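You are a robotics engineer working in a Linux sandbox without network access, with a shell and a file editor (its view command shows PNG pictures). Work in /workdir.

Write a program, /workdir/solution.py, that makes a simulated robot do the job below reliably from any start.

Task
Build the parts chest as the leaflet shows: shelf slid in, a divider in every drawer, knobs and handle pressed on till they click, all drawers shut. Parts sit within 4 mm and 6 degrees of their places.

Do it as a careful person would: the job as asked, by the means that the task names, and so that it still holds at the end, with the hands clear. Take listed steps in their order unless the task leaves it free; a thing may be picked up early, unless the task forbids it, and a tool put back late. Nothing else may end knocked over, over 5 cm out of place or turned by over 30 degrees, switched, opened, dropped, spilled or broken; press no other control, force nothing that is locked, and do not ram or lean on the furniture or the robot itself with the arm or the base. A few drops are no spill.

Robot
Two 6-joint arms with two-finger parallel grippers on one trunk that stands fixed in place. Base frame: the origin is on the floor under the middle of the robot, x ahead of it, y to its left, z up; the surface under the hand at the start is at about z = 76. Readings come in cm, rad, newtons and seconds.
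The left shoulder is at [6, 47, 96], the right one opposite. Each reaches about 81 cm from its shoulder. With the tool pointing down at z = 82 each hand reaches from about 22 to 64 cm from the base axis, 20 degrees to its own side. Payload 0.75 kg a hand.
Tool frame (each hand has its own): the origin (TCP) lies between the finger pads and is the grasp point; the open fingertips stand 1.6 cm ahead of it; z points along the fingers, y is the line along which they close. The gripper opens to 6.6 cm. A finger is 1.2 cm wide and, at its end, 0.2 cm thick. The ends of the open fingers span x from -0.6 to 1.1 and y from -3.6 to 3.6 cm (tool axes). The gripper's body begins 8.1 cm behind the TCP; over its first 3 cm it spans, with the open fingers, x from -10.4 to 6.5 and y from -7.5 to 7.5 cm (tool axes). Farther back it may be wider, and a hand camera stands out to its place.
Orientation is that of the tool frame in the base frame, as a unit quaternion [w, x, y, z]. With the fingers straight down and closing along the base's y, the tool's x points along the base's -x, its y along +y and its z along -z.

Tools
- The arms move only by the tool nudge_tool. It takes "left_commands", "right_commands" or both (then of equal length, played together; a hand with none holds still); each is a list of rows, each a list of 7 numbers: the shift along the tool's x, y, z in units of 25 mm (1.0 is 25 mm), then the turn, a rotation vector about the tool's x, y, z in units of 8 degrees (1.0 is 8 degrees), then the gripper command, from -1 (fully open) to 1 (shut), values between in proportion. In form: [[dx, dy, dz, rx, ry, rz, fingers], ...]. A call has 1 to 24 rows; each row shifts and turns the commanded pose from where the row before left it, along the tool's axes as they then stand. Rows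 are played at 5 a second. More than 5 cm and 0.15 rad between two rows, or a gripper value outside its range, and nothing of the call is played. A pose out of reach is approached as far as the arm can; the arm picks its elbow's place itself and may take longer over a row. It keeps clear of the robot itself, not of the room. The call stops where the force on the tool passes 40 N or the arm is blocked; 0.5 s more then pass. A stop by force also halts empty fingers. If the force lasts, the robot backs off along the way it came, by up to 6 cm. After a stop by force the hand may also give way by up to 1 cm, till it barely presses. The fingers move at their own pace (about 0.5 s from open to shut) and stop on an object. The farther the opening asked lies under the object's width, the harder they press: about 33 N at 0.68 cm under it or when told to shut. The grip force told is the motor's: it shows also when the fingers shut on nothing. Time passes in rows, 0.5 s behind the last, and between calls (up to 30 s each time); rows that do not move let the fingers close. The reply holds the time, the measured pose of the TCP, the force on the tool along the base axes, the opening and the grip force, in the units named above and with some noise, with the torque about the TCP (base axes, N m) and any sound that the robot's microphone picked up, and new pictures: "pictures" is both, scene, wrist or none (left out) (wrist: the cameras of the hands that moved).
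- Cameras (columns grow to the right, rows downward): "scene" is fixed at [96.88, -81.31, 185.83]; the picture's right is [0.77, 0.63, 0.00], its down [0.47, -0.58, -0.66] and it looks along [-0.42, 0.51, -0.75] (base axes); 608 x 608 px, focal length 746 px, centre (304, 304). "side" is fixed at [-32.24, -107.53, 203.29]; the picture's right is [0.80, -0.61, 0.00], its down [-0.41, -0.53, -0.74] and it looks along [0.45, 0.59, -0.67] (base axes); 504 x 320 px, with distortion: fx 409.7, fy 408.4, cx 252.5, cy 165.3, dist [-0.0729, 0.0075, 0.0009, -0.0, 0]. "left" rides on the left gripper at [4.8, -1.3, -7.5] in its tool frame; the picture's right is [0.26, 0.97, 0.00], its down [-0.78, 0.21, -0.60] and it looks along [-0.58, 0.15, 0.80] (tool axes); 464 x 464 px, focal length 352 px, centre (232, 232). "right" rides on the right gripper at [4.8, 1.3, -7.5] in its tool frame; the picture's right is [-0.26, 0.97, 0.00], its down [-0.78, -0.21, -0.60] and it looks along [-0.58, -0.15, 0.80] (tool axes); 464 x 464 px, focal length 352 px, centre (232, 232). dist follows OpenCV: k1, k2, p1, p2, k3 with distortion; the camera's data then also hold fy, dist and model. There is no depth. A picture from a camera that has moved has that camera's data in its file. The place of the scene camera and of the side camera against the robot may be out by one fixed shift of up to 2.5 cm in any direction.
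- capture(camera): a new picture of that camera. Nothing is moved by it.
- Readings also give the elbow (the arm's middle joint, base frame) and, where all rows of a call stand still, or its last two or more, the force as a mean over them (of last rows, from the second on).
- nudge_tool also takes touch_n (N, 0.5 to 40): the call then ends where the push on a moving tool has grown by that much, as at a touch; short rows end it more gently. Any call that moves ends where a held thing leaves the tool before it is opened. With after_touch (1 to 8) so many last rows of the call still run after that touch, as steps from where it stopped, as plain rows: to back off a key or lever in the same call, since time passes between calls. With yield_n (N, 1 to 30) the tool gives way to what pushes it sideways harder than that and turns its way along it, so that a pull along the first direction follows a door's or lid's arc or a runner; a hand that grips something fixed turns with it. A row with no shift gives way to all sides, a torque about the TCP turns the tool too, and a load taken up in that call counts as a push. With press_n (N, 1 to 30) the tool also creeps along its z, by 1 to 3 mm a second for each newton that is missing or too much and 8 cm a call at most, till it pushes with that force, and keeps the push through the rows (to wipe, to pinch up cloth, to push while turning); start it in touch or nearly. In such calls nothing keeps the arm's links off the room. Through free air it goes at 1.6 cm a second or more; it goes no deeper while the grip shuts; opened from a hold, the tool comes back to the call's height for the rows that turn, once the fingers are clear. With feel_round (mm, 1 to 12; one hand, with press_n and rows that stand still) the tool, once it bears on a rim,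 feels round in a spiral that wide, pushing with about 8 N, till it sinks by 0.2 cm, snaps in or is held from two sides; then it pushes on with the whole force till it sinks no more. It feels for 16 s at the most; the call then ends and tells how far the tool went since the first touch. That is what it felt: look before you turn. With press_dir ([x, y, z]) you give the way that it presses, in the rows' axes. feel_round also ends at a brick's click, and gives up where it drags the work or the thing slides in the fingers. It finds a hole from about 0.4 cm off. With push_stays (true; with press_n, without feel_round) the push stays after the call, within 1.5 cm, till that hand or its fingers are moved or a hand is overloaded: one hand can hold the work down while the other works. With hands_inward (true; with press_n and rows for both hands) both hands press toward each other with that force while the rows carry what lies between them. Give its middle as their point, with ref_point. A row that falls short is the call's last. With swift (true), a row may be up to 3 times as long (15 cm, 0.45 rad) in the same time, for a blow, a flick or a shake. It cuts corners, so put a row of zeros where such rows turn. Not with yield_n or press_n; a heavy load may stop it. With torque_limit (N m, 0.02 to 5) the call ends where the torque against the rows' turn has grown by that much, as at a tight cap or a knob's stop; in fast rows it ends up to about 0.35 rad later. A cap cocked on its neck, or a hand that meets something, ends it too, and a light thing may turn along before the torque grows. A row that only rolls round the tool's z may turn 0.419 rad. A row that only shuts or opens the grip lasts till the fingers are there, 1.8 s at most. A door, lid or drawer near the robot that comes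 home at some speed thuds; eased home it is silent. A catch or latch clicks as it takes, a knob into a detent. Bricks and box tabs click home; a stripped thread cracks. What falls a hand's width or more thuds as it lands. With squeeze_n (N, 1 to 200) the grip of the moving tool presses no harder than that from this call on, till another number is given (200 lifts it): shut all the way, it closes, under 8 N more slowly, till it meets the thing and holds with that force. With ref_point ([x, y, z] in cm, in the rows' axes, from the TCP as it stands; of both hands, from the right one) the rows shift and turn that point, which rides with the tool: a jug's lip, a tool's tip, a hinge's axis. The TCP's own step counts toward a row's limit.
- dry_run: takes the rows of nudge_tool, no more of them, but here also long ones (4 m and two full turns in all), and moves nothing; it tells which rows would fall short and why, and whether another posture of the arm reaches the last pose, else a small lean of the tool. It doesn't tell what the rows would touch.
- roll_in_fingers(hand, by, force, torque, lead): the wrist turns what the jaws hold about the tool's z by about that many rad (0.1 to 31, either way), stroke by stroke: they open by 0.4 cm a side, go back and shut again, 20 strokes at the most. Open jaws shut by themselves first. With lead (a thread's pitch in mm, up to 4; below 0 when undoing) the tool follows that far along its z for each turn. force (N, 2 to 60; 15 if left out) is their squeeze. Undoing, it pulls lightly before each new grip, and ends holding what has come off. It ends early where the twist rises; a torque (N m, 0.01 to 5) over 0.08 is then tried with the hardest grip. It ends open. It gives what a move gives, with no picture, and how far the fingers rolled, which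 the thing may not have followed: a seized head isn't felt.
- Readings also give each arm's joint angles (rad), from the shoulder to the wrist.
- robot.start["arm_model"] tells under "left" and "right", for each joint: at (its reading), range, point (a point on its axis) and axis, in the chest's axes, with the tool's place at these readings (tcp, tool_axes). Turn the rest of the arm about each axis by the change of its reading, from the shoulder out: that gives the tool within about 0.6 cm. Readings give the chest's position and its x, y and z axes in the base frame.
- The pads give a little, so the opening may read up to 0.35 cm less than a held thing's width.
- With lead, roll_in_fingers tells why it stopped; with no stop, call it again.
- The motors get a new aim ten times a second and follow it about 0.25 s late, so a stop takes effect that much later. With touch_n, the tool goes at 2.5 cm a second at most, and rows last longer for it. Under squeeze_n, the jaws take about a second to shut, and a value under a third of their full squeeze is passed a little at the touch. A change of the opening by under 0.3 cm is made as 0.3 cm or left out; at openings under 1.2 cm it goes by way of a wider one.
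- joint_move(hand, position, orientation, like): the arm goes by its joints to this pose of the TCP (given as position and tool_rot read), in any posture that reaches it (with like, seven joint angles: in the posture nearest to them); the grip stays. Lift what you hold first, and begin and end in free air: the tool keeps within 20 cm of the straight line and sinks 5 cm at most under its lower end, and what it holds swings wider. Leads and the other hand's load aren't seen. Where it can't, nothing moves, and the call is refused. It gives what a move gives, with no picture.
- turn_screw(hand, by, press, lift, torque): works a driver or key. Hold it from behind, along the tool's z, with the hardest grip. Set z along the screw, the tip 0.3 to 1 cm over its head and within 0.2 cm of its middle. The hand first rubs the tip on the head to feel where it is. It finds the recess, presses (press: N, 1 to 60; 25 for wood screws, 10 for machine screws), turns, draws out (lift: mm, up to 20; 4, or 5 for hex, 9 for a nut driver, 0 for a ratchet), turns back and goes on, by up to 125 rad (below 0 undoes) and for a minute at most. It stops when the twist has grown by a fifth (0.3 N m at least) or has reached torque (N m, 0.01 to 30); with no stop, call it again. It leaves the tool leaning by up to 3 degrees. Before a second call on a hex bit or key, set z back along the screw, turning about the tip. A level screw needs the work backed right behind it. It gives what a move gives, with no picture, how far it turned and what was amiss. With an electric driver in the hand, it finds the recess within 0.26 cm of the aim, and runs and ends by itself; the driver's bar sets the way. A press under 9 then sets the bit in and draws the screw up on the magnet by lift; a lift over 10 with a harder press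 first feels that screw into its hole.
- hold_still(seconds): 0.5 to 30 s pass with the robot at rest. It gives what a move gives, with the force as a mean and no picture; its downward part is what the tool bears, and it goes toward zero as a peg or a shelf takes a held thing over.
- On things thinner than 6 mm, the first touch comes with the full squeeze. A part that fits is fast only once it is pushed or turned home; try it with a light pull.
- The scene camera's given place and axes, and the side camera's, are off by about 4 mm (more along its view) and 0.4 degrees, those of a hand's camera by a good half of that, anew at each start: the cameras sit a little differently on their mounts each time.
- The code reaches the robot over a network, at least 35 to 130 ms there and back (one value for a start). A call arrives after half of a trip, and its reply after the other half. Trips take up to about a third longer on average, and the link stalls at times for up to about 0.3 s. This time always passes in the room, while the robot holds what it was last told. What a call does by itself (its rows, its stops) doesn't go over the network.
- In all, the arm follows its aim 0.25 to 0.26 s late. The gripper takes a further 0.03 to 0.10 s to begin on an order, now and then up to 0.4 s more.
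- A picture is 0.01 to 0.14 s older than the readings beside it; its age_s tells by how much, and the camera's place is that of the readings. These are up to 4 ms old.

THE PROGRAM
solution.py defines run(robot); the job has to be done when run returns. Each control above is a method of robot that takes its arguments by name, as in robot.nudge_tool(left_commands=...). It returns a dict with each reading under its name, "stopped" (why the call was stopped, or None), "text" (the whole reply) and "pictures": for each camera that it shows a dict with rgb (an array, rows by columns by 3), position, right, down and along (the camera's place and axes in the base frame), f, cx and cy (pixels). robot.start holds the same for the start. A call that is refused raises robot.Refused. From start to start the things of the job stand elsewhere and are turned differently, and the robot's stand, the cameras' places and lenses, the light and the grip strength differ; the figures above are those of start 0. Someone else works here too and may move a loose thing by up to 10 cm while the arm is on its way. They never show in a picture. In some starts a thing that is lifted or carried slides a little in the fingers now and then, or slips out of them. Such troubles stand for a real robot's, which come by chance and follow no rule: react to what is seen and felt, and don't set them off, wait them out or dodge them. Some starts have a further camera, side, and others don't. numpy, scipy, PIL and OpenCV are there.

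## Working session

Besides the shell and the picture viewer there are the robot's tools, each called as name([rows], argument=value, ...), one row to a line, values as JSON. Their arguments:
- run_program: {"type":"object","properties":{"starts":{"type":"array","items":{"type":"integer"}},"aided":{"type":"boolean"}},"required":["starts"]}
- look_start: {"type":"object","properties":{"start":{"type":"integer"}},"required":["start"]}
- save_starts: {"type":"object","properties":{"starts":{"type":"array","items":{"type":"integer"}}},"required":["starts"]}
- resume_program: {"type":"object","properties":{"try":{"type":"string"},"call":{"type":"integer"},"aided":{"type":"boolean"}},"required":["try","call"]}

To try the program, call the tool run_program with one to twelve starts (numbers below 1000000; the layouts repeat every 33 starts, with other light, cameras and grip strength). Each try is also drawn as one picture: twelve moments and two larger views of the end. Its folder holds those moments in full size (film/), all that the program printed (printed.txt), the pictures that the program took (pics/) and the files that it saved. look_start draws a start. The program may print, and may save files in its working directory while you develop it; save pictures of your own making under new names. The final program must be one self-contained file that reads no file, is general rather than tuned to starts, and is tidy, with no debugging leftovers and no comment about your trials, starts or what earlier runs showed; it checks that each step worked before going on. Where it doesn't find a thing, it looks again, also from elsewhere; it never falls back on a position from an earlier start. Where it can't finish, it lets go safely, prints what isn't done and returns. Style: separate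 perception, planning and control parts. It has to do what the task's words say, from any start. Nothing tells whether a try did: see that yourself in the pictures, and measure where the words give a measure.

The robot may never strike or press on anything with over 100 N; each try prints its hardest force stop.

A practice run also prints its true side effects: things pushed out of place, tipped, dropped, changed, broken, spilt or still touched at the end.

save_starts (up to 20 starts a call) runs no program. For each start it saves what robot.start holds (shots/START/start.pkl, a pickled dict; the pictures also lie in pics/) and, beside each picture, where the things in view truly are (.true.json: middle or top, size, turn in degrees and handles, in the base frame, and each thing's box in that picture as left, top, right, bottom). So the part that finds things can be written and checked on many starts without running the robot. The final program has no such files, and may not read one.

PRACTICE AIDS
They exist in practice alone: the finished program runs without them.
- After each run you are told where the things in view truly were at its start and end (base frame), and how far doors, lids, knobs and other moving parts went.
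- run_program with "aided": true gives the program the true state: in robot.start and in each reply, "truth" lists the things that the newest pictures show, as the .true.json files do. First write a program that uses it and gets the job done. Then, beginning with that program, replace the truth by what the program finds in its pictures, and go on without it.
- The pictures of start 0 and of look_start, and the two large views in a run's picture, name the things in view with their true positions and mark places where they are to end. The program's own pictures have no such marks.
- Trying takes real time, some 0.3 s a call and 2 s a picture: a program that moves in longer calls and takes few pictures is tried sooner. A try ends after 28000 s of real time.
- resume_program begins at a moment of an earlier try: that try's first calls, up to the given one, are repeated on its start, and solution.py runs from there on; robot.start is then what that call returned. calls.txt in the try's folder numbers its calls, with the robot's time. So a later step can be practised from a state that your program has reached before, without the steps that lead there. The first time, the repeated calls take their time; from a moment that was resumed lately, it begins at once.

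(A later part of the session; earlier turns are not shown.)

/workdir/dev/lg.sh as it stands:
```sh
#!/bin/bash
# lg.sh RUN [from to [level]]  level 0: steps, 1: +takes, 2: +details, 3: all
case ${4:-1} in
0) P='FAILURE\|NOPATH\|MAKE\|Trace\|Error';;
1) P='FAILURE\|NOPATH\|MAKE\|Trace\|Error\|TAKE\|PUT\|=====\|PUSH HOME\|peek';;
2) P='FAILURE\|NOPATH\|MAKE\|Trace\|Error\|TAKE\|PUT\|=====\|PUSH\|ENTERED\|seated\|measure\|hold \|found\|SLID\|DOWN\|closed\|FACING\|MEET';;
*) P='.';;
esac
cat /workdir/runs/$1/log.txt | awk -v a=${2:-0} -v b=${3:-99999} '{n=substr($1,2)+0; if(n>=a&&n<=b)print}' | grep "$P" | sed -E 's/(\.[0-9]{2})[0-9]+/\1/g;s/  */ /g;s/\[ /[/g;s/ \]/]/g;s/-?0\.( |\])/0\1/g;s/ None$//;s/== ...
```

```bash
cd /workdir/dev; cat src/80*; cat devtail.py e11.py build.py; cat sim.py
```

```text
# ---------------------------------------------------------------------------
# Control: the steps of the leaflet
# ---------------------------------------------------------------------------

HOME = 0.25
KNOB_FORCES, HANDLE_FORCES = (7, 13, 16.5, 19), (6, 13, 20, 26, 31, 36)
PATIENCE, MOST_STEPS = 7, 120


class Builder(Worker):
    """Fits the parts together."""

    def __init__(self, rig):
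        super().__init__(rig)
        self.stations = Stations(self.world, self.left.arm, self.right.arm)
        self.checked = False

    def loose(self, shape, without=None):
        """The things of a shape that are not fitted anywhere and have no part of some other shape."""
        things = [thing for thing in self.world.all(shape) if not thing.parts(without)]
        if not things:
            raise Failure(f"no {shape.name} is found")
        return things

    @property
    def case(self):
        return self.loose(CASE)[0]

    def choose(self, things, worth):
        """The thing to do a step with. It counts as having failed until the step is done."""
        thing = self.stations.readiest(things, worth)
        thing.setbacks += 1
        return thing

    def gauge(self, part, target, view):
        """Measures how far a part is from being home; returns its target's frame as seen, or None."""
        frame = self.measure(target, view)
        short = fit_seated(part, target, frame, WAYS_IN[part.shape], view)
        if short is None:
            return None
        part.home = short < HOME and part.shape is not HANDLE
        part.frame = shifted(part.seat, -WAYS_IN[part.shape] * max(short, 0.0))
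        return frame

    def push_home(self, part, target):
        """Pushes a part with the shut fingertips until it is seen, or for the handle heard, to be home."""
        ways, unseen = [(arm, push) for arm in self.free_arms for push in PUSHES[part.shape]], 0
        if movable(target) and push_costs(ways, part, self.relief(target), target.frame[None]).min() == np.inf:
            self.shift(target, lambda relief, frames: push_costs(ways, part, relief, frames).min(1))
        for aside in (0, 0, 2.3, -2.3, 0):
            costs = push_costs(ways, part, self.relief(target), target.frame[None])[0]
            if costs.min() == np.inf:
                raise NoWay(f"no way to push the {part.shape.name} home")
            arm, push = ways[costs.argmin()]
            hand = self.rig.hands[arm.side]
            log("PUSH HOME", part.shape.name, hand.side, push.yaw, push.pitch, push.lean, costs.min())
            hand.set_opening(FULL_OPENING)
            lookout = target.frame @ push_poses(part, push, distance(part.frame, part.seat))[0]
            frame = self.gauge(part, target, self.travel_and_look(hand, lookout))
            if part.home:
                return
            if frame is None:
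                arm.setbacks[push] += 1
                unseen += 1
                if unseen == 3:
                    self.world.unfit(part, target)
                    break
                continue
            frame = frame @ pose(Y * aside * (part.shape is HANDLE))
            lookout, start, end = (frame @ tool for tool in push_poses(part, push, distance(part.frame, part.seat)))
            hand.open_to(0)
            hand.steer(start, 0.12, 4)
            if part.shape is HANDLE:
                hand.move(shifted(start, -0.6 * Z), 0.5)
                part.home = self.press([hand], -Z, apply(hand.tool, FINGERTIP), HANDLE_FORCES)
            else:
                hand.move(end, 0.5)
                log("pushed", dd(end, hand.tool))
            part.frame = part.seat
            hand.follow([straight(hand.tool, start, 2.0), straight(start, lookout, 2.0)])
            if part.home:
                return
        raise Failure(f"the {part.shape.name} does not go home")

    def slide_in(self, hand, seat, entry):
        """Sets the part in a hand into the case's front, as deep as the fingers can follow."""
        part, case = hand.held, self.case
        docking = Docking(self, hand, case, seat, X, X * part.shape.high[0])
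        mouth = mouth_depth(part.shape, seat)
        self.travel(hand, docking.goal(entry[0][2] * Z - X * (mouth + 1.6)))
        if part.shape is SHELF:
            side = self.other(hand).arm.sign
            sights = [(CASE_FRONT - back, side * 8.2, seat[2, 3] + z) for back in (0.1, 1.5) for z in (0.7, 2, 3.5)]
            docking.post_watcher([-X * mouth, -X * 2], sights, [(1, -0.5 * side, -0.5)])
        docking.enter(mouth, entry, 0.5)
        short = shortfall(seat @ inverse(hand.hold), hand.grip.opening)
        docking.move(entry[-1][2] / 2 * Z - X * short, -X * short)
        docking.sight(0.25)
        log("SLID", docking.offset(), -short)
        if -docking.offset()[0] > mouth - part.shape.high[0] - 0.5:
            raise Failure(f"the {part.shape.name} sticks in the case")
        docking.leave(-docking.offset()[0], case.frame[:3, :3] @ (-3.0, 0, 2.5))

    def fit_shelf(self):
        shelf, case = self.loose(SHELF)[0], self.case
        case.setbacks += 1
        self.shift(case, self.stations.case_for_shelf)
        hand = self.fetch(shelf, self.stations.shelf_ways(self.relief(case, shelf), case))
        if hand.grip.yaw:
            hand.hold = turned(hand.hold)
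        self.slide_in(hand, SHELF_SEAT, SHELF_ENTRY)

    def divider_ways(self, hand):
        """The divider that the hand holds or can best take, and the ways to take it."""
        if hand.held:
            return hand.held, [(hand.arm, hand.grip, 0.0)]
        divider = self.choose(self.loose(DIVIDER), lambda relief, frames: np.full(1, np.inf))
        costs = grip_costs(hand.arm, self.relief(divider), divider.frame[None], DIVIDER_GRIPS)[0]
        if costs.min() == np.inf:
            self.make_room_at(divider, functools.partial(readiness, [(hand.arm, grip, 0.0) for grip in DIVIDER_GRIPS]))
        return divider, finite_ways(hand.arm, DIVIDER_GRIPS, costs)

    def store_drawers(self):
        """Clears the middle of the bench of the drawers that wait for their knobs."""
        for drawer in self.world.all(DRAWER):
            if drawer.fitted and not drawer.parts(KNOB) and drawer.frame[1, 3] < STORE_Y - 2:
                self.shift(drawer, self.stations.stored(self.stations.holding_ways))

    def fit_divider(self):
        hand = self.right
        self.store_drawers()
        divider, ways = self.divider_ways(hand)
        if not ways:
            return

        def worth(relief, frames):
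            return self.stations.dividing_costs(ways, relief, frames).min(1)

        drawer = self.choose(self.loose(DRAWER, DIVIDER), worth)
        self.shift(drawer, worth)
        relief = self.relief(drawer, divider)
        if not hand.held:
            self.take(hand, divider, ways[self.stations.dividing_costs(ways, relief, drawer.frame[None]).argmin()][1])
        seat = twins(DIVIDER_SEAT)[divider_costs(hand.arm, relief, drawer.frame[None], hand.grip).argmin()]
        mouth = DRAWER_TOP - GROOVE[2]
        docking = Docking(self, hand, drawer, seat, -Z, 0 * Z)
        self.travel(hand, docking.goal(Z * (mouth + 1.5)))
        sights = [(GROOVE[0] + x, y, DRAWER_TOP + 0.2) for x in (-0.5, 0.5) for y in (-2.4, 0, 2.4)]
        docking.post_watcher([Z * mouth, 0 * Z], sights, [(1, 0, -0.7), (-1, 0, -0.7)])
        evidence = [facing_evidence(drawer, docking.anchor if view.arm is hand.arm else drawer.frame, [view],
                                    self.blockers(view, drawer)) for view in docking.sight(0.3)]
        log("FACING", np.round(evidence, 1))
        if sum(evidence) < 0:
            drawer.frame, docking.anchor, docking.seat = map(turned, (drawer.frame, docking.anchor, seat))
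        docking.enter(mouth, [-1.3 * Z], 0.25)
        docking.move(-Z * 0.05, step=0.5)
        log("DOWN", docking.offset())
        docking.leave(HOME, hovering(hand.tool)[:3, 3] - hand.tool[:3, 3])
        self.gauge(divider, drawer, self.rig.views(hand.open_to(FULL_OPENING, pictures="wrist"))[0])

    def fit_knob(self):
        stations = self.stations
        drawer = self.choose(self.loose(DRAWER, KNOB), functools.partial(readiness, stations.holding_ways))
        self.shift(drawer, functools.partial(readiness, stations.holding_ways))
        knob = self.choose(self.loose(KNOB), functools.partial(readiness, stations.knob_ways))
        presser = self.fetch(knob, stations.knob_ways)
        holder, grip = self.best_way(drawer, stations.holding_ways)
        frame, seat = plan_meeting(holder.arm, presser.arm, self.relief(drawer), self.world.edge, grip.pose, presser.grip.pose)
        log("MEET", desc(frame), dd(KNOB_SEAT, seat))
        waiting = frame @ seat @ presser.grip.pose
        self.travel(presser, shifted(waiting, Y * (-18 - waiting[1, 3]) + Z))
        self.take(holder, drawer, grip)
        self.check_hold(holder, self.travel_and_look(holder, frame @ inverse(holder.hold)))
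        docking = Docking(self, presser, drawer, seat, X, X * PIN_LENGTH)
        self.travel(presser, docking.goal(-X * 4))
        docking.sight(0.25)
        docking.steer(-X * (PIN_LENGTH + 1.5))
        for _ in docking.attempts(PIN_LENGTH, [0.6 * X], 0.3):
            if docking.press(KNOB_FORCES, 5 * DEG):
                break
            fingers = apply(inverse(presser.hold), finger_points(round(presser.opening, 1)))
            if fingers[np.abs(fingers[:, 2]) < 2.5, 0].max() > 0:
                raise Failure("the knob has slid too far back between the fingers")
        docking.seat = KNOB_SEAT
        docking.leave(0, Z - 5 * drawer.frame[:3, 0])
        self.park(presser)
        self.put_down(holder, stations.stored(stations.sliding_ways))

    def fit_drawer(self):
        case = self.case
        if not case.parts(DRAWER):
            self.shift(case, self.stations.case_for_drawers)
        if not all(part.home for part in case.fitted):
            return
        bay = next(bay for bay in BAYS if all(part.seat is not bay for part in case.fitted))
        ways = self.stations.bay_ways(self.relief(case), case, bay)
        if not ways:
            return self.make_room_at(case, lambda relief, frames: slide_costs(
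                self.left.arm, relief, frames, DRAWER, [bay], DRAWER_GRIPS).min(1))
        drawer = self.choose(self.loose(DRAWER), functools.partial(readiness, ways))
        self.slide_in(self.fetch(drawer, ways), bay, UPPER_ENTRY if bay[2, 3] > CASE_LEDGE else LOWER_ENTRY)

    def fit_handle(self):
        handle, case = self.loose(HANDLE)[0], self.case
        relief = self.relief(handle)
        hand = self.fetch(handle, self.stations.handle_ways(relief, case))
        hand.hold = twins(hand.hold)[handle_costs(hand.arm, relief, case.frame[None], hand.grip).argmin()]
        docking = Docking(self, hand, case, HANDLE_SEAT, -Z, -Z * HANDLE_PIN)
        self.travel(hand, docking.goal(Z * 3))
        sights = [(x, y, SOCKET_TOP + 0.4) for x in (-0.6, 0.6) for y in (-SOCKET_Y, SOCKET_Y)]
        gripped = np.sign(inverse(hand.hold)[1, 3])
        docking.post_watcher([Z, 0 * Z], sights, [(x, gripped, -0.8) for x in (-0.8, 0.8)])
        docking.sight(0.3)
        docking.enter(HANDLE_PIN, [-0.5 * Z], 0.3)
        clicked = docking.press(HANDLE_FORCES[:2])
        docking.leave(0 if clicked else HOME, Z - 4 * hand.tool[:3, 2])

    def check_drawers(self):
        """Has every drawer looked at once more."""
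        for drawer in self.case.parts(DRAWER):
            drawer.home = False
        self.checked = True

    def undone(self):
        """The steps that are left, each with its name, in the leaflet's order."""
        holders = self.world.things + self.world.lost
        holders += [part for thing in holders for part in thing.parts(DRAWER)]
        steps = []
        for shape, step in ((SHELF, self.fit_shelf), (DIVIDER, self.fit_divider), (KNOB, self.fit_knob),
                            (DRAWER, self.fit_drawer), (HANDLE, self.fit_handle)):
            fitted = [(part, target) for target in holders for part in target.parts(shape)]
            steps += [(f"pushing a {shape.name} home", functools.partial(self.push_home, part, target))
                      for part, target in fitted if not part.home]
            steps += [(f"fitting a {shape.name}", step)] * (STOCK[shape] - len(fitted))
        return steps + [("checking that the drawers are shut", self.check_drawers)] * (not self.checked)

    def build(self):
        """Does the steps one by one. After a failure it looks the bench over and goes on from what it finds."""
        failures, recovery = 0, self.survey
        for _ in range(MOST_STEPS):
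            if not self.undone() or failures >= PATIENCE:
                return
            try:
                if recovery:
                    recovery()
                name, step = self.undone()[0]
                log("=====", name)
                step()
                failures, recovery = 0, None
                self.forget_setbacks()
            except Failure as failure:
                log("FAILURE", failure, where())
                failures, recovery = failures + 1, self.regroup if self.world.edge else self.survey

    def forget_setbacks(self):
        for hand in self.hands:
            hand.arm.setbacks.clear()
        for thing in self.world.things:
            thing.setbacks = 0


def run(robot):
    builder = Builder(Rig(robot))
    builder.build()
    builder.let_go()
    left = collections.Counter(name for name, _ in builder.undone())
    print("Not done: " + ", ".join(f"{name} ({count})" for name, count in left.items()) if left else "The chest is built.")
import pickle, time
np.set_printoptions(precision=2, suppress=True, linewidth=200)
CALLS = []
class Spy:
    """logs all calls (without pixels, which the run folder keeps)"""
    def __init__(s, robot): s.r = robot; s.start = robot.start; s.Refused = robot.Refused; s.last = robot.start
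    def __getattr__(s, name):
        f = getattr(s.r, name)
        def call(**kw):
            rep = f(**kw); s.last = rep
            CALLS.append((name, kw, {k: v for k, v in rep.items() if k != 'pictures'}))
            return rep
        return call
LOGF = open('log.txt', 'w', buffering=1)
T0 = time.time()
def log(*a):
    if a[0] in ('=====', 'FAILURE'): a += (f'cpu{time.process_time():.0f} w{time.time() - T0:.0f}',)
    print(f'[{len(CALLS)}]', *a, file=LOGF)
_pp = plan_path
def plan_path(arm, relief, other, start, goal, opening, load=None, level_load=False):
    try: return _pp(arm, relief, other, start, goal, opening, load, level_load)
    except NoWay:
        def info(T):
            c = [m for m in (1.4, .6, 0, -.5) if relief.clears_hand(T[None], opening, max(m, 0), m)[0] and (load is None or relief.clears(T[None], load, max(m, 0), floor=min(m, .8))[0])]
            return f'p{T[:3,3].round(0)} z{T[:3,2].round(1)} q{arm.solve(T).round(1)} clear{c[:1]} gap{gap_between(body_balls(arm,T,opening),other):.0f}'
        log('NOPATH', arm.side, load is not None, info(start)); log('NOPATH', info(goal))
        raise
SAVED = {}; BIN = open('shots.bin', 'wb')
def keep(tag, views):
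    for v in (views if isinstance(views, list) else [views]):
        if not hasattr(v, 'at'):
            b = cv2.imencode('.png', v.rgb)[1].tobytes(); v.at = (BIN.tell(), len(b)); BIN.write(b); BIN.flush()
        SAVED.setdefault(tag, []).append(dict(at=v.at, side=v.arm.side if v.arm else None, motors=v.motors, opening=v.opening, camera=v.camera, f=v.focal, call=len(CALLS)))
FITS = []
def shot(tag, view, placed=()):
    keep(tag, view); FITS.append((tag, len(SAVED[tag]) - 1, [(s.name, f.copy()) for s, f in placed]))
def desc(F): return np.r_[F[:3, 3], yaw_of(F) / DEG, np.degrees(np.arccos(np.clip(F[2, 2], -1, 1)))]
def dd(A, B):
    d = difference(np.eye(4), inverse(A) @ B); return np.r_[d[:3], d[3:] / DEG].round(2)
def dump(rig):
    pickle.dump(dict(calls=CALLS, saved=SAVED, cal={s: h.arm.calibration for s, h in rig.hands.items()}, white={s: h.arm.bench_colour for s, h in rig.hands.items()}, fits=FITS), open('dump.pkl', 'wb'))
def truth(rig, name):
    return [t for t in rig.robot.last.get('truth', []) if name in t['name']]
def where():
    import traceback,sys
    return '>'.join(f.name for f in traceback.extract_tb(sys.exc_info()[2])[1:])
def run(robot):
    rig = Rig(Spy(robot))
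    try: experiment(rig)
    except Exception:
        import traceback; log(traceback.format_exc()); print(traceback.format_exc().splitlines()[-1][-150:])
    finally: dump(rig)
def usecal(rig, name):
    for s, c in pickle.load(open('/workdir/dev/' + name, 'rb')).items(): rig.hands[s].arm.set_calibration(c)
def st(h, tag=''):
    log(tag, h.side, 'p', h.tool[:3, 3], 'aim', h.arm.forward(h.aim + h.arm.offsets + h.sag)[:3, 3], 'F', h.force, 'open', h.opening, h.squeeze, h.rig.robot.last['stopped'], *[f'{k}={v}' for k, v in h.rig.robot.last.items() if 'allow' not in k and not k.startswith('left j') and k.split('_')[0] not in ('left', 'right', 'clock', 'text', 'pictures', 'stopped', 'chest position', 'chest axes', 'truth')])
NAMES = {'case': 'case', 'shelf': 'ribbed shelf', 'drawer': 'steel drawer', 'divider': 'drawer divider', 'knob': 'red knob', 'handle': 'handle'}
def last_truth():
    for n, kw, r in CALLS[::-1]:
        if r.get('truth'): return r['truth']
    return []
def true_of(shape, frame):
    c = apply(frame, shape.middle); T = last_truth(); T = T['things'] if isinstance(T, dict) else T
    T = [t for t in T if NAMES[shape.name] in t['name'] and 'strip' not in t['name']]
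    return min(T, key=lambda t: np.linalg.norm(t['centre'] - c)) if T else None
def true_offset(w, shape, target, seat, frame=None):
    """true centre of the part from its seated centre, in the target's axes"""
    a, b = true_of(shape, target.frame @ seat if frame is None else frame), true_of(target.shape, target.frame)
    if not a or not b: return None
    R = target.frame[:3, :3]
    if R[2, 2] > 0.999:
        yaw = (b['yaw'] + 90) * DEG; yaw += math.pi * (abs(wrap(yaw - yaw_of(target.frame))) > 1.6)
        if abs(wrap(yaw - yaw_of(target.frame))) < 0.1: R = rot_z(yaw)
    return (R.T @ (np.array(a['centre']) - b['centre']) + target.shape.middle - apply(seat, shape.middle)).round(2)
def report(d, views):
    est = apply(inverse(d.anchor) @ d.part.frame, d.part.shape.middle) - apply(d.seat, d.part.shape.middle)
    tr = true_offset(None, d.part.shape, d.target, d.seat, d.part.frame)
    log('SIGHT', d.part.shape.name, 'lead', d.offset(), 'rot', dd(d.anchor @ d.seat, d.part.frame)[3:], 'ERR', None if tr is None else (est - tr).round(2))
    for v in views:
        own = v.arm is d.hand.arm; T = d.anchor if own else d.target.frame
        shot('o' if own else 'w', v, d.target.placed(T) + d.part.placed(T @ inverse(d.anchor) @ d.part.frame))
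def extras(r):
    return [l[:200] for l in r['text'].splitlines() if not l.startswith(('left_', 'right_', 'chest', 'clock', 'stops so', 'left joints', 'right joints', 'truth'))]
def yaw_of(frame): return math.atan2(frame[1, 0], frame[0, 0])
def wrap(angle): return (angle + math.pi) % (2 * math.pi) - math.pi
def experiment(rig):
    b = Builder(rig)
    try: b.build(); b.let_go()
    finally:
        pickle.dump([(s.name, F) for s, F in b.world.placed()], open('end.pkl', 'wb'))
        n = open('log.txt').read().count('FAILURE')
        print(len(CALLS), 'calls', n, 'failures; left', len(b.undone()))
import glob,sys
def source():
    return '\n\n'.join(open(f).read() for f in sorted(glob.glob('/workdir/dev/src/*.py')))
if __name__=='__main__':
    s=source()
    for t in sys.argv[1:]: s+='\n\n'+open('/workdir/dev/'+t).read()
    open('/workdir/solution.py','w').write(s)
    compile(s,'solution.py','exec')
"""ideal kinematic run of the job's planning on cached worlds: sim.py RANGE [picname]"""
from t_plan import *
import traceback
LOG=[]; RNG=np.random.default_rng(int(os.environ.get("SEED",0)))
G=lib.__dict__
G.update(log=lambda *a:LOG.append(' '.join(map(str,a))),print=lambda *a:None)
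class FakeRobot:
    def __init__(s,n): s.start=start_of(n)
class FakeRig(Rig):
    calls=0
    def play(s,rows,pictures='none',**o):
        s.calls+=1
        for h in rows:
            h.motors=h.aim-h.push-h.lead; h.opening=max((1-h.fingers)/2*6.6,h.grip.width if h.grip and h.fingers>.9 else 0)
            if h.push.any() and abs(h.push*STIFFNESS).max()>600: s.clicks+=1
        return dict(stopped=None,pictures={},text='')
    def views(s,r): return [None]
    def look(s,*h): return [None]
class Fake(Builder):
    def survey(s):
        for h in s.free_hands: h.move(stop_pose(h,PARKED)); h.refuge=None
        if len(s.world.blind) and s.world.all(CASE)[0].parts(SHELF):
            k=Thing(KNOB); k.frame=pose((*s.world.blind.mean(0),76.8)); s.world.things.append(k); s.world.blind=np.zeros((0,2))
    def measure(s,t,v):
        t.frame=nudged(t.frame,RNG.normal(size=6)*(.12,.12,0,0,0,.008)); return t.frame
    def measure_hold(s,hand,view):
        hand.hold=shifted(hand.hold,RNG.normal(size=3)*(.15,0,.1)); hand.held.frame=hand.tool@hand.hold; return True
    def blockers(s,*a): return []
def sight(s,spread):
    s.follow_target(); s.part.frame=s.hand.tool@s.hand.hold; return []
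Docking.sight=sight
G['fit_seated']=lambda part,*a:distance(part.frame,part.seat)-.01
_pp=plan_path
def pp(arm,relief,other,start,goal,opening,load=None,level_load=False):
    try: return _pp(arm,relief,other,start,goal,opening,load,level_load)
    except NoWay:
        def info(T):
            c=[m for m in (1.4,.6,0,-.5) if relief.clears_hand(T[None],opening,max(m,0),m)[0] and (load is None or relief.clears(T[None],load,max(m,0),floor=min(m,.8))[0])]
            return f'p{T[:3,3].round(0)} z{T[:3,2].round(1)} q{arm.solve(T).round(1)} clear{c[:1]} gap{gap_between(body_balls(arm,T,opening),other):.0f}'
        LOG.append(f'NOPATH {arm.side} load{load is not None} o{opening:.1f}\nNOPATH  '+info(start)+'\nNOPATH  '+info(goal))
        pickle.dump((arm,relief,other,start,goal,opening,load,level_load),open(f'/workdir/v/np{CUR[0]}_{sum(l.startswith("NOPATH") for l in LOG)}.pkl','wb')) if 0 else None
        raise
G['plan_path']=pp; CUR=[0]
def run(d):
    LOG.clear(); n=int(d.split('start')[-1]); w,arms=world_of(d)
    rig=FakeRig(FakeRobot(n))
    for k,h in rig.hands.items(): h.arm.set_calibration(arms[k].calibration)
    b=Fake(rig); b.world=b.stations.world=w; t=time.process_time()
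    try: b.build(); res=f'left {len(b.undone())}' if b.undone() else 'ok'
    except Exception as e: res=f'{type(e).__name__} {e} @'+where(); LOG.append(traceback.format_exc())
    takes=[l.split()[1] for l in LOG if l.startswith('TAKE')]
    F=collections.Counter(l[8:] for l in LOG if l.startswith('FAILURE'))
    sys.stdout.write(f"{n} {' '.join(k[:3]+str(takes.count(k)) for k in dict.fromkeys(takes))} {time.process_time()-t:.0f}s {rig.calls} {res} room{sum(l.startswith('MAKE') for l in LOG)} {'{nowatch}' if sum(l.startswith('WATCH') for l in LOG)<8 else ''} {dict(F) or ''}\n"); sys.stdout.flush()
    open(f'/workdir/v/sim{n}.txt','w').write('\n'.join(LOG)); pickle.dump([(s.name,F) for s,F in w.placed()],open(f'/workdir/v/simw{n}.pkl','wb'))
    return w
if __name__=='__main__':
    ns=list(eval('np.r_['+sys.argv[1]+']')); ws=[run(d) for d in dirs(ns)]
    cv2.imwrite(f'../v/{sys.argv[2] if len(sys.argv)>2 else "a"}.png',mont([rimg(w) for w in ws],4,ns))
```

```bash
cd /workdir/dev; for s in 9 2 30; do echo == $s; W=130 ./lg.sh 023_start$s 0 2000 1 | grep -E "case|MAKE|FAILURE|shelf" | head -42; done
```

```text
== 9
22 = fitting a shelf cpu8 w50
22 MAKE ROOM for case handle
43 TAKE case right [0 -4. 9.9] 270 0 0.0 [54.93 -20.37 76. 5.56 0]
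55 PUT case [49.55 -12. 76. 0 0]
62 TAKE shelf right [-2.7 2.79 0.48] 0 25 0 [61.64 -43.58 77.57 2.62 1.69]
91 = pushing a shelf home cpu14 w112
91 PUSH HOME shelf right 0 36 0.0 0.0
98 PUSH HOME shelf right 0 36 0.0 0.0
437 MAKE ROOM for drawer case
437 TAKE case right [0 -4. 10.07] 90 20 0.0 [49.82 -11.85 75.87 1.46 0.21]
453 PUT case [67.55 -46. 76. -120 0]
460 FAILURE the case is not where it was fit_divider>shift>make_room>shift>carry>put>measure cpu33 w480
485 = pushing a shelf home cpu35 w525
485 TAKE case right [0 -4. 10.07] 90 20 0.0 [67.35 -46.65 76. -120.47 0]
486 FAILURE the case is not where it was push_home>shift>carry>take>close_on>measure cpu36 w528
512 = pushing a shelf home cpu38 w572
512 PUSH HOME shelf right 0 36 0.0 0.29
513 PUSH HOME shelf right 0 45 0.0 0.91
514 FAILURE the case is not where it was push_home>gauge>measure cpu38 w576
539 = pushing a shelf home cpu40 w618
539 PUSH HOME shelf right 0 45 0.0 1.32
540 FAILURE the case is not where it was push_home>gauge>measure cpu40 w620
565 = pushing a shelf home cpu42 w662
565 PUSH HOME shelf right 0 45 0.0 1.33
566 FAILURE the case is not where it was push_home>gauge>measure cpu42 w664
591 = pushing a shelf home cpu44 w704
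591 PUSH HOME shelf right 0 45 0.0 1.33
592 FAILURE the case is not where it was push_home>gauge>measure cpu44 w705
617 = pushing a shelf home cpu46 w740
617 PUSH HOME shelf right 0 45 0.0 1.35
618 FAILURE the case is not where it was push_home>gauge>measure cpu46 w742
== 2
22 = fitting a shelf cpu9 w54
22 TAKE shelf right [-2.7 -2.79 0.86] 0 40 16 [69.71 -34.33 77.33 -63.56 7.83]
50 = pushing a shelf home cpu11 w81
50 PUSH HOME shelf right 0 36 0.0 1.03
57 PUSH HOME shelf right 0 36 0.0 1.04
814 MAKE ROOM for knob case
814 TAKE case right [0 -4. 10.19] 60 35 0.0 [59.11 -3.34 75.89 2.72 0.07]
822 PUT case [66.25 -52. 76. -105. 0]
950 = pushing a shelf home cpu54 w1039
950 TAKE case right [0 -4. 10.07] 90 20 0.0 [66.53 -52.02 76. -106.29 0]
963 PUT case [66.25 -52. 76. -60 0]
968 PUSH HOME shelf right 0 36 0.0 0.0
978 PUSH HOME shelf right 0 36 0.0 0.0
984 PUSH HOME shelf right 0 36 0.0 0.0
989 PUSH HOME shelf right 0 36 0.0 0.0
994 PUSH HOME shelf right 0 36 0.0 0.0
999 FAILURE the shelf does not go home push_home cpu56 w1077
1024 = pushing a shelf home cpu58 w1114
1024 PUSH HOME shelf right 0 36 0.0 0.0
1025 FAILURE the case is not where it was push_home>gauge>measure cpu58 w1116
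1054 = pushing a shelf home cpu61 w1159
1054 TAKE case right [0 4. 10.07] 240 20 0.0 [69.28 -54.18 76. 150.23 0]
1066 PUT case [52.25 -54. 76. 75. 0]
1072 PUSH HOME shelf right 0 36 0.0 0.0
1075 PUSH HOME shelf right 0 36 0.0 0.04
1076 PUSH HOME shelf right 0 45 0.0 0.9
1077 FAILURE the shelf does not go home push_home cpu62 w1185
1108 = fitting a shelf cpu67 w1236
1108 FAILURE no shelf is found fit_shelf>loose cpu67 w1236
1139 = fitting a shelf cpu72 w1287
1139 FAILURE no shelf is found fit_shelf>loose cpu72 w1287
1168 = fitting a shelf cpu76 w1333
1168 FAILURE no shelf is found fit_shelf>loose cpu76 w1333
1198 = fitting a shelf cpu81 w1380
1198 FAILURE no shelf is found fit_shelf>loose cpu81 w1380
== 30
22 = fitting a shelf cpu9 w48
22 TAKE case right [0 -4. 10.19] 90 35 0.0 [56.71 3.22 76. -19.72 0]
37 PUT case [53.55 -8. 76. -15. 0]
43 TAKE shelf right [-2.7 -2.79 0.48] 0 25 0 [65.18 -29.48 77.62 36.91 1.29]
80 = pushing a shelf home cpu11 w95
80 PUSH HOME shelf right 0 36 0.0 0.0
90 PUSH HOME shelf right 0 36 0.0 0.0
775 FAILURE stopped in row 3 (right hand): the held thing left the tool; the commanded pose is now the measured one fit_knob>fetch
854 MAKE ROOM for knob case
854 TAKE case right [0 -4. 10.07] 90 20 0.0 [53.29 -7.89 76.11 -13.37 0.06]
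867 PUT case [65.55 -44. 76. -90 0]
950 = pushing a shelf home cpu58 w1005
950 TAKE case right [0 -4. 9.9] 90 0 0.0 [65.64 -44.03 76. -90.19 0]
961 PUT case [61.55 -48. 76. -60 0]
966 FAILURE the case is not where it was push_home>shift>carry>put>measure cpu59 w1020
991 = pushing a shelf home cpu60 w1054
991 PUSH HOME shelf right 0 36 0.0 0.0
999 PUSH HOME shelf right 0 36 0.0 0.0
1000 FAILURE the case is not where it was push_home>gauge>measure cpu61 w1061
1025 = pushing a shelf home cpu63 w1097
1025 PUSH HOME shelf right 0 36 0.0 0.0
1026 TAKE case right [0 -4. 10.19] 90 35 0.0 [62.71 -47.63 76. -60.24 0]
1027 FAILURE the case is not where it was fit_drawer>shift>carry>take>close_on>measure cpu64 w1102
1053 TAKE case right [0 -4. 10.19] 120 35 0.0 [62.19 -46.56 76. -60.35 0]
1067 FAILURE stopped in row 3 (right hand): the held thing left the tool; the commanded pose is now the measured one fit_drawer>sh
1093 = pushing a shelf home cpu69 w1191
1093 PUSH HOME shelf right 0 36 0.0 0.0
1094 FAILURE the case is not where it was push_home>gauge>measure cpu69 w1193
1119 = pushing a shelf home cpu71 w1232
1119 TAKE case right [0 4. 9.9] 90 0 0.0 [64.13 -46.84 76. 121.31 0]
1135 PUT case [59.55 -50 76. 30 0]
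1144 PUSH HOME shelf right 0 36 0.0 0.0
1146 PUSH HOME shelf right 0 36 0.0 0.0
1147 PUSH HOME shelf right 0 45 0.0 1.04
1148 FAILURE the shelf does not go home push_home cpu73 w1265
1173 = fitting a shelf cpu76 w1308
1173 TAKE case right [0 -4. 10.07] 90 20 0.0 [60.54 -49.34 76. -136.15 0]
1186 PUT case [53.55 -8. 76. -15. 0]
1193 FAILURE no way to bring the shelf where it is needed fit_shelf>fetch>shift>make_room>plan_room cpu88 w1335
1218 = fitting a shelf cpu89 w1373
1218 FAILURE no way to bring the shelf where it is needed fit_shelf>fetch>shift>make_room>plan_room cpu101 w1385
1242 = fitting a shelf cpu102 w1434
```

```bash
cd /workdir/dev; grep -H "MAKE" ../v/sim*.txt | sed 's/.*sim//' | sort -n | tr '\n' ';'; echo; W=150 ./lg.sh 023_start2 700 960 1; W=150 ./lg.sh 023_start30 760 960 1;  W=150 ./lg.sh 023_start9 380 460 1; cat t_plan.py | head -40
```

```text
1.txt:MAKE ROOM for drawer drawer;2.txt:MAKE ROOM for knob case;5.txt:MAKE ROOM for case drawer;8.txt:MAKE ROOM for drawer knob;9.txt:MAKE ROOM for case handle;9.txt:MAKE ROOM for drawer case;9.txt:MAKE ROOM for knob case;12.txt:MAKE ROOM for drawer handle;13.txt:MAKE ROOM for case drawer;13.txt:MAKE ROOM for drawer knob;16.txt:MAKE ROOM for drawer knob;17.txt:MAKE ROOM for knob case;18.txt:MAKE ROOM for drawer drawer;18.txt:MAKE ROOM for drawer drawer;18.txt:MAKE ROOM for drawer drawer;18.txt:MAKE ROOM for drawer drawer;18.txt:MAKE ROOM for drawer drawer;18.txt:MAKE ROOM for drawer handle;18.txt:MAKE ROOM for knob case;18.txt:MAKE ROOM for knob case;19.txt:MAKE ROOM for drawer handle;20.txt:MAKE ROOM for drawer drawer;20.txt:MAKE ROOM for knob case;21.txt:MAKE ROOM for knob case;21.txt:MAKE ROOM for knob drawer;22.txt:MAKE ROOM for drawer case;24.txt:MAKE ROOM for knob case;25.txt:MAKE ROOM for drawer handle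;27.txt:MAKE ROOM for case drawer;28.txt:MAKE ROOM for drawer handle;29.txt:MAKE ROOM for drawer case;30.txt:MAKE ROOM for knob case;31.txt:MAKE ROOM for drawer knob;32.txt:MAKE ROOM for drawer drawer;32.txt:MAKE ROOM for drawer drawer;32.txt:MAKE ROOM for drawer drawer;32.txt:MAKE ROOM for drawer drawer;32.txt:MAKE ROOM for drawer drawer;32.txt:MAKE ROOM for drawer handle;
715 PUT drawer [42.25 30 76. -150 0]
721 = fitting a knob cpu43 w803
721 TAKE knob right [-0.77 0 -0.6] 330 0 0.0 [47.41 -34.09 76.8 28.6 0]
730 PUT knob [48.25 -48. 76.8 60 0]
736 TAKE knob right [-0.95 0 -0.41] 0 22 0.0 [48.26 -48.07 76.8 58.74 0]
743 TAKE drawer left [2.6 0 1.4] 180 42 0.0 [44.38 41.9 76. 89.76 0]
789 PUT drawer [42.25 40 76. 30 0]
795 = fitting a knob cpu47 w889
795 TAKE drawer left [0 0 1.4] 0 0 0.0 [44.18 6.33 75.95 -29.66 0.03]
808 PUT drawer [50.25 14. 76. -150 0]
814 MAKE ROOM for knob case
814 TAKE case right [0 -4. 10.19] 60 35 0.0 [59.11 -3.34 75.89 2.72 0.07]
822 PUT case [66.25 -52. 76. -105. 0]
829 TAKE knob right [-1.4 0 -0.22] 180 49 0.0 [67.45 -14.46 76.8 -138.57 0]
840 PUT knob [46.25 -50 76.8 -90 0]
846 TAKE knob right [-0.95 0 -0.41] 0 22 0.0 [46.55 -49.8 76.8 -89.33 0]
859 TAKE drawer left [2.6 0 1.4] 180 42 0.0 [50.19 14.04 76. -150.22 0]
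944 PUT drawer [52.25 18. 76. 60 0]
950 = pushing a shelf home cpu54 w1039
950 TAKE case right [0 -4. 10.07] 90 20 0.0 [66.53 -52.02 76. -106.29 0]
762 = fitting a knob cpu48 w798
762 TAKE knob right [-0.62 0.15 -0.39] 120 25 0.0 [68.15 -44.57 76.8 -77.52 0]
774 PUT knob [57.55 -44. 76.8 -60 0]
775 FAILURE stopped in row 3 (right hand): the held thing left the tool; the commanded pose is now the measured one fit_knob>fetch>shift>carry>put>tra
801 = fitting a knob cpu51 w852
801 TAKE knob right [-0.95 0 -0.41] 0 22 0.0 [47.18 -62.25 76.8 -42.37 0]
816 TAKE drawer left [2.6 0 1.4] 180 42 0.0 [53.49 27.68 76. 89.49 0]
846 PUT drawer [57.55 34. 76. -120 0]
854 = fitting a knob cpu53 w915
854 MAKE ROOM for knob case
854 TAKE case right [0 -4. 10.07] 90 20 0.0 [53.29 -7.89 76.11 -13.37 0.06]
867 PUT case [65.55 -44. 76. -90 0]
875 TAKE knob right [-0.95 0 -0.41] 0 22 0.0 [61.53 -10.88 76.8 50.82 0]
888 TAKE drawer left [2.6 0 1.4] 180 42 0.0 [43.41 29.99 76. -149.68 0]
944 PUT drawer [41.55 30 76. -150 0]
950 = pushing a shelf home cpu58 w1005
950 TAKE case right [0 -4. 9.9] 90 0 0.0 [65.64 -44.03 76. -90.19 0]
381 TAKE divider right [0 0 2.1] -90 15 0.0 [52.2 -41.64 76.8 92.1 0]
416 = fitting a divider cpu30 w429
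416 TAKE drawer left [0.5 0 1.4] 0 20 0.0 [41.6 6.32 75.95 -27.64 0.21]
429 PUT drawer [49.55 50 76. 120 0]
437 MAKE ROOM for drawer case
437 TAKE case right [0 -4. 10.07] 90 20 0.0 [49.82 -11.85 75.87 1.46 0.21]
453 PUT case [67.55 -46. 76. -120 0]
460 FAILURE the case is not where it was fit_divider>shift>make_room>shift>carry>put>measure cpu33 w480
from lib import *
import lib
def world_of(d,redo=False):
    f=d+'/world.pkl'
    if redo or not os.path.exists(f):
        D,arms,V=load_run(d); w=World(); take_stock(w,V['tour'][:24])
        pickle.dump(([(s.name,T) for s,T in w.placed()],w.edge,w.clutter,{k:a.calibration for k,a in arms.items()},w.blind),open(f,'wb'))
    T,e,c,cal,b=pickle.load(open(f,'rb'))
    arms={k:Arm(k,start_of(int(d.split('start')[-1]))) for k in SIDES}
    for k in arms: arms[k].set_calibration(cal[k])
    w=World(); w.edge,w.clutter=e,c
    for n,F in T: w.things.append(Thing(SHAPES[n])); w.things[-1].frame=F
    if any(map(w.lacking,PARTS)): w.blind=b
    return w,arms
def rimg(w,k=.62):
    R=Relief(w)
    im=cv2.applyColorMap(np.clip(np.sqrt(R.heights)*60,0,255).astype(np.uint8),cv2.COLORMAP_JET); im[:,:int((w.edge-26)/.2)]=0
    for sh,F in w.placed():
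        if sh in (DRAWER,CASE): cv2.circle(im,tuple(int(c) for c in R.cells(apply(F,(-4.3,0,0)))),3,(255,255,255),-1)
    return cv2.resize(np.ascontiguousarray(im.transpose(1,0,2)[::-1,::-1][20:-30,60:-50]),None,fx=k,fy=k,interpolation=cv2.INTER_AREA)
def dirs(ns):
    have={int(d.split('start')[-1])%33:d for d in sorted(glob.glob('/workdir/runs/0*_start*'),reverse=True) if os.path.exists(d+'/world.pkl')}
    return [have[n] for n in ns if n in have]
```

```bash
cd /workdir/dev; W=150 ./lg.sh 023_start30 850 1150 2 | grep -E "case|shelf" | grep -v "^.*PUSH HOME" | cut -c1-140 | head -70; cat kv.py
```

```text
854 MAKE ROOM for knob case
854 TAKE case right [0 -4. 10.07] 90 20 0.0 [53.29 -7.89 76.11 -13.37 0.06]
856 measure case [53.28 -7.82 75.9 -13.45 0.12] [-0.03 0.07 -0.21 0.08 0.13 -0.08] 0.87 57
858 measure case [53.27 -7.9 75.96 -13.31 0.14] [0 -0.09 -0.15 0 0.14 0.13] 0.85 54
867 hold case [-0.03 0.2 -0.02 0.3 0.26 -0.36] 0.91 44 1
867 PUT case [65.55 -44. 76. -90 0]
871 hold case [0.02 -0.89 -0.67 -5.14 -0.34 1.15] 0.86 42 1
875 measure case [65.64 -44.03 75.96 -90.19 0.12] [-0.03 -0.08 -0.04 0.11 0.05 -0.12] 0.87 56
950 = pushing a shelf home cpu58 w1005
950 TAKE case right [0 -4. 9.9] 90 0 0.0 [65.64 -44.03 76. -90.19 0]
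952 measure case [65.67 -44. 75.91 -90.18 0.15] [-0.03 0.03 -0.09 0.13 0.07 0.01] 0.92 61
955 measure case [65.65 -44. 75.95 -90.23 0.13] [0.01 -0.02 -0.05 0.12 0.07 -0.05] 0.91 54
961 hold case [-0.09 -0.37 -0.2 -1.71 0.52 0] 0.81 52 1
961 PUT case [61.55 -48. 76. -60 0]
962 hold case [0.1 0.09 0.04 0.55 -0.4 -0.46] 0.82 51 1
966 measure case [62.24 -46.66 76.38 -61.41 0.26] [-0.94 1.2 0.38 -0.11 -0.24 -1.36] 0.62 65
966 FAILURE the case is not where it was push_home>shift>carry>put>measure cpu59 w1020
989 found case [62.1 -46.43 76. -61.3 0] [-1.2 1.2 0 0 0 -1.26]
991 = pushing a shelf home cpu60 w1054
992 measure case [62.68 -47.34 75.46 -59.86 0.77] [1.08 0.07 -0.54 0.53 0.57 1.44] 0.72 84
992 seated shelf [-0.46 -0.38 -0.02 0.03 -0.02 -2.64] 0.75 44 [-1.08 0.02 -0.18]
1000 measure case [62.67 -47.81 76.22 -60.75 0.13] [0.4 -0.24 0.22 -0.13 0.02 -0.89] 0.57 80
1000 FAILURE the case is not where it was push_home>gauge>measure cpu61 w1061
1023 found case [62.09 -46.55 76. -60.95 0] [-0.98 -0.12 0 0 0 -1.08]
1025 = pushing a shelf home cpu63 w1097
1026 measure case [62.71 -47.63 75.44 -60.24 0.57] [1.25 0.02 -0.56 0.35 0.45 0.71] 0.7 82
1026 seated shelf [0.49 -0.09 0.04 0 0 0.27] 0.69 39 [-0.14 0.05 0.02]
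1026 TAKE case right [0 -4. 10.19] 90 35 0.0 [62.71 -47.63 76. -60.24 0]
1027 measure case [61.76 -47.18 76.54 -60.75 0.13] [-0.86 -0.59 0.54 0.12 0.07 -0.51] 0.51 50
1027 FAILURE the case is not where it was fit_drawer>shift>carry>take>close_on>measure cpu64 w1102
1051 found case [62.19 -46.56 76. -60.35 0] [-1.19 0.08 0 0 0 -0.11]
1053 TAKE case right [0 -4. 10.19] 120 35 0.0 [62.19 -46.56 76. -60.35 0]
1054 measure case [62.05 -46.49 75.73 -60.84 0.08] [-0.13 -0.08 -0.27 0.05 0.06 -0.49] 0.72 43
1059 measure case [61.9 -46.76 75.92 -60.38 0.13] [0.16 -0.26 -0.08 -0.11 -0.08 0.46] 0.66 43
1091 found case [64.14 -46.83 76. -58.55 0] [1.78 2.41 0.28 1.8 0.25 1.35]
1093 = pushing a shelf home cpu69 w1191
1094 measure case [64.45 -47.5 75.62 -58.23 0.1] [0.73 -0.09 -0.38 0.1 0 0.33] 0.59 78
1094 FAILURE the case is not where it was push_home>gauge>measure cpu69 w1193
1117 found case [64.13 -46.84 76. 121.31 0] [0 -0.01 0 0 0 179.86]
1119 = pushing a shelf home cpu71 w1232
1119 TAKE case right [0 4. 9.9] 90 0 0.0 [64.13 -46.84 76. 121.31 0]
1121 measure case [64.18 -47.07 76.15 121.39 0.06] [-0.22 0.08 0.15 0.06 -0.01 0.09] 0.63 30
1126 measure case [64.16 -47.14 76.17 120.7 0.05] [-0.05 0.06 0.17 0.04 0.01 -0.69] 0.64 28
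1135 hold case [-0.48 -0.74 0.6 -4.13 2.76 0.34] 0.89 25 1
1135 PUT case [59.55 -50 76. 30 0]
1140 hold case [0.39 0.17 0.01 1.84 -2.78 -1.29] 0.73 25 1
1144 measure case [60.36 -49.48 76.08 41.7 0.02] [0.74 0.2 0.08 0.02 0.01 11.85] 0.95 30
1146 measure case [60.45 -49.3 75.99 43.52 0.23] [0.19 0.07 -0.01 0.22 0.05 1.82] 0.7 74
1146 seated shelf [0.24 0.05 -0.01 0 0 0.45] 0.11 45 [1.23 -0.12 0.02]
1147 measure case [60.54 -49.38 76.02 43.42 0.25] [0 -0.12 0.02 -0.19 0.16 -0.1] 0.69 99
1147 seated shelf [-0.03 0.06 -0.02 0 0 -0.03] 0.12 60 [1.23 -0.12 0.02]
1148 measure case [60.58 -49.27 75.92 42.77 0.1] [0.1 0.06 -0.08 -0.04 0.09 -0.66] 0.66 70
1148 seated shelf [0.24 -0.03 0.06 0 0 0.73] 0.12 44 [1.23 -0.12 0.02]
1148 FAILURE the shelf does not go home push_home cpu73 w1265
from lib import *
# kv.py run cols size half sel(tag@calls) : crops about the (last) placed thing
D,arms,V=load_run('/workdir/runs/'+sys.argv[1]); ims=[];lab=[]
for a in sys.argv[5:]:
    t,c=a.split('@'); name=None
    if '/' in c: c,name=c.split('/')
    C=list(eval('np.r_['+c+']'))
    for tag,k,pl in D['fits']:
        v=V[tag][k]
        if tag in t.split(',') and v.call in C and (name is None or any(n==name for n,_ in pl)):
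            pl=[(SHAPES[n],f) for n,f in pl]; s,F=[p for p in pl if p[0].name==name][-1] if name else pl[0]
            ims.append(crop(v,apply(F,s.middle),float(sys.argv[4]),int(sys.argv[3]),pl,.7,[q for q in pl if q[0].opaque])); lab.append(f'{tag}{v.call}{v.arm.side[0]}')
cv2.imwrite('/workdir/v/a.png',mont(ims,int(sys.argv[2]),lab))
```

```bash
cd /workdir/dev; python3 kv.py 023_start30 4 330 13 m,h@962,966,992,1000,1027,1094,1121,1146/case
```

```text
(no output)
```

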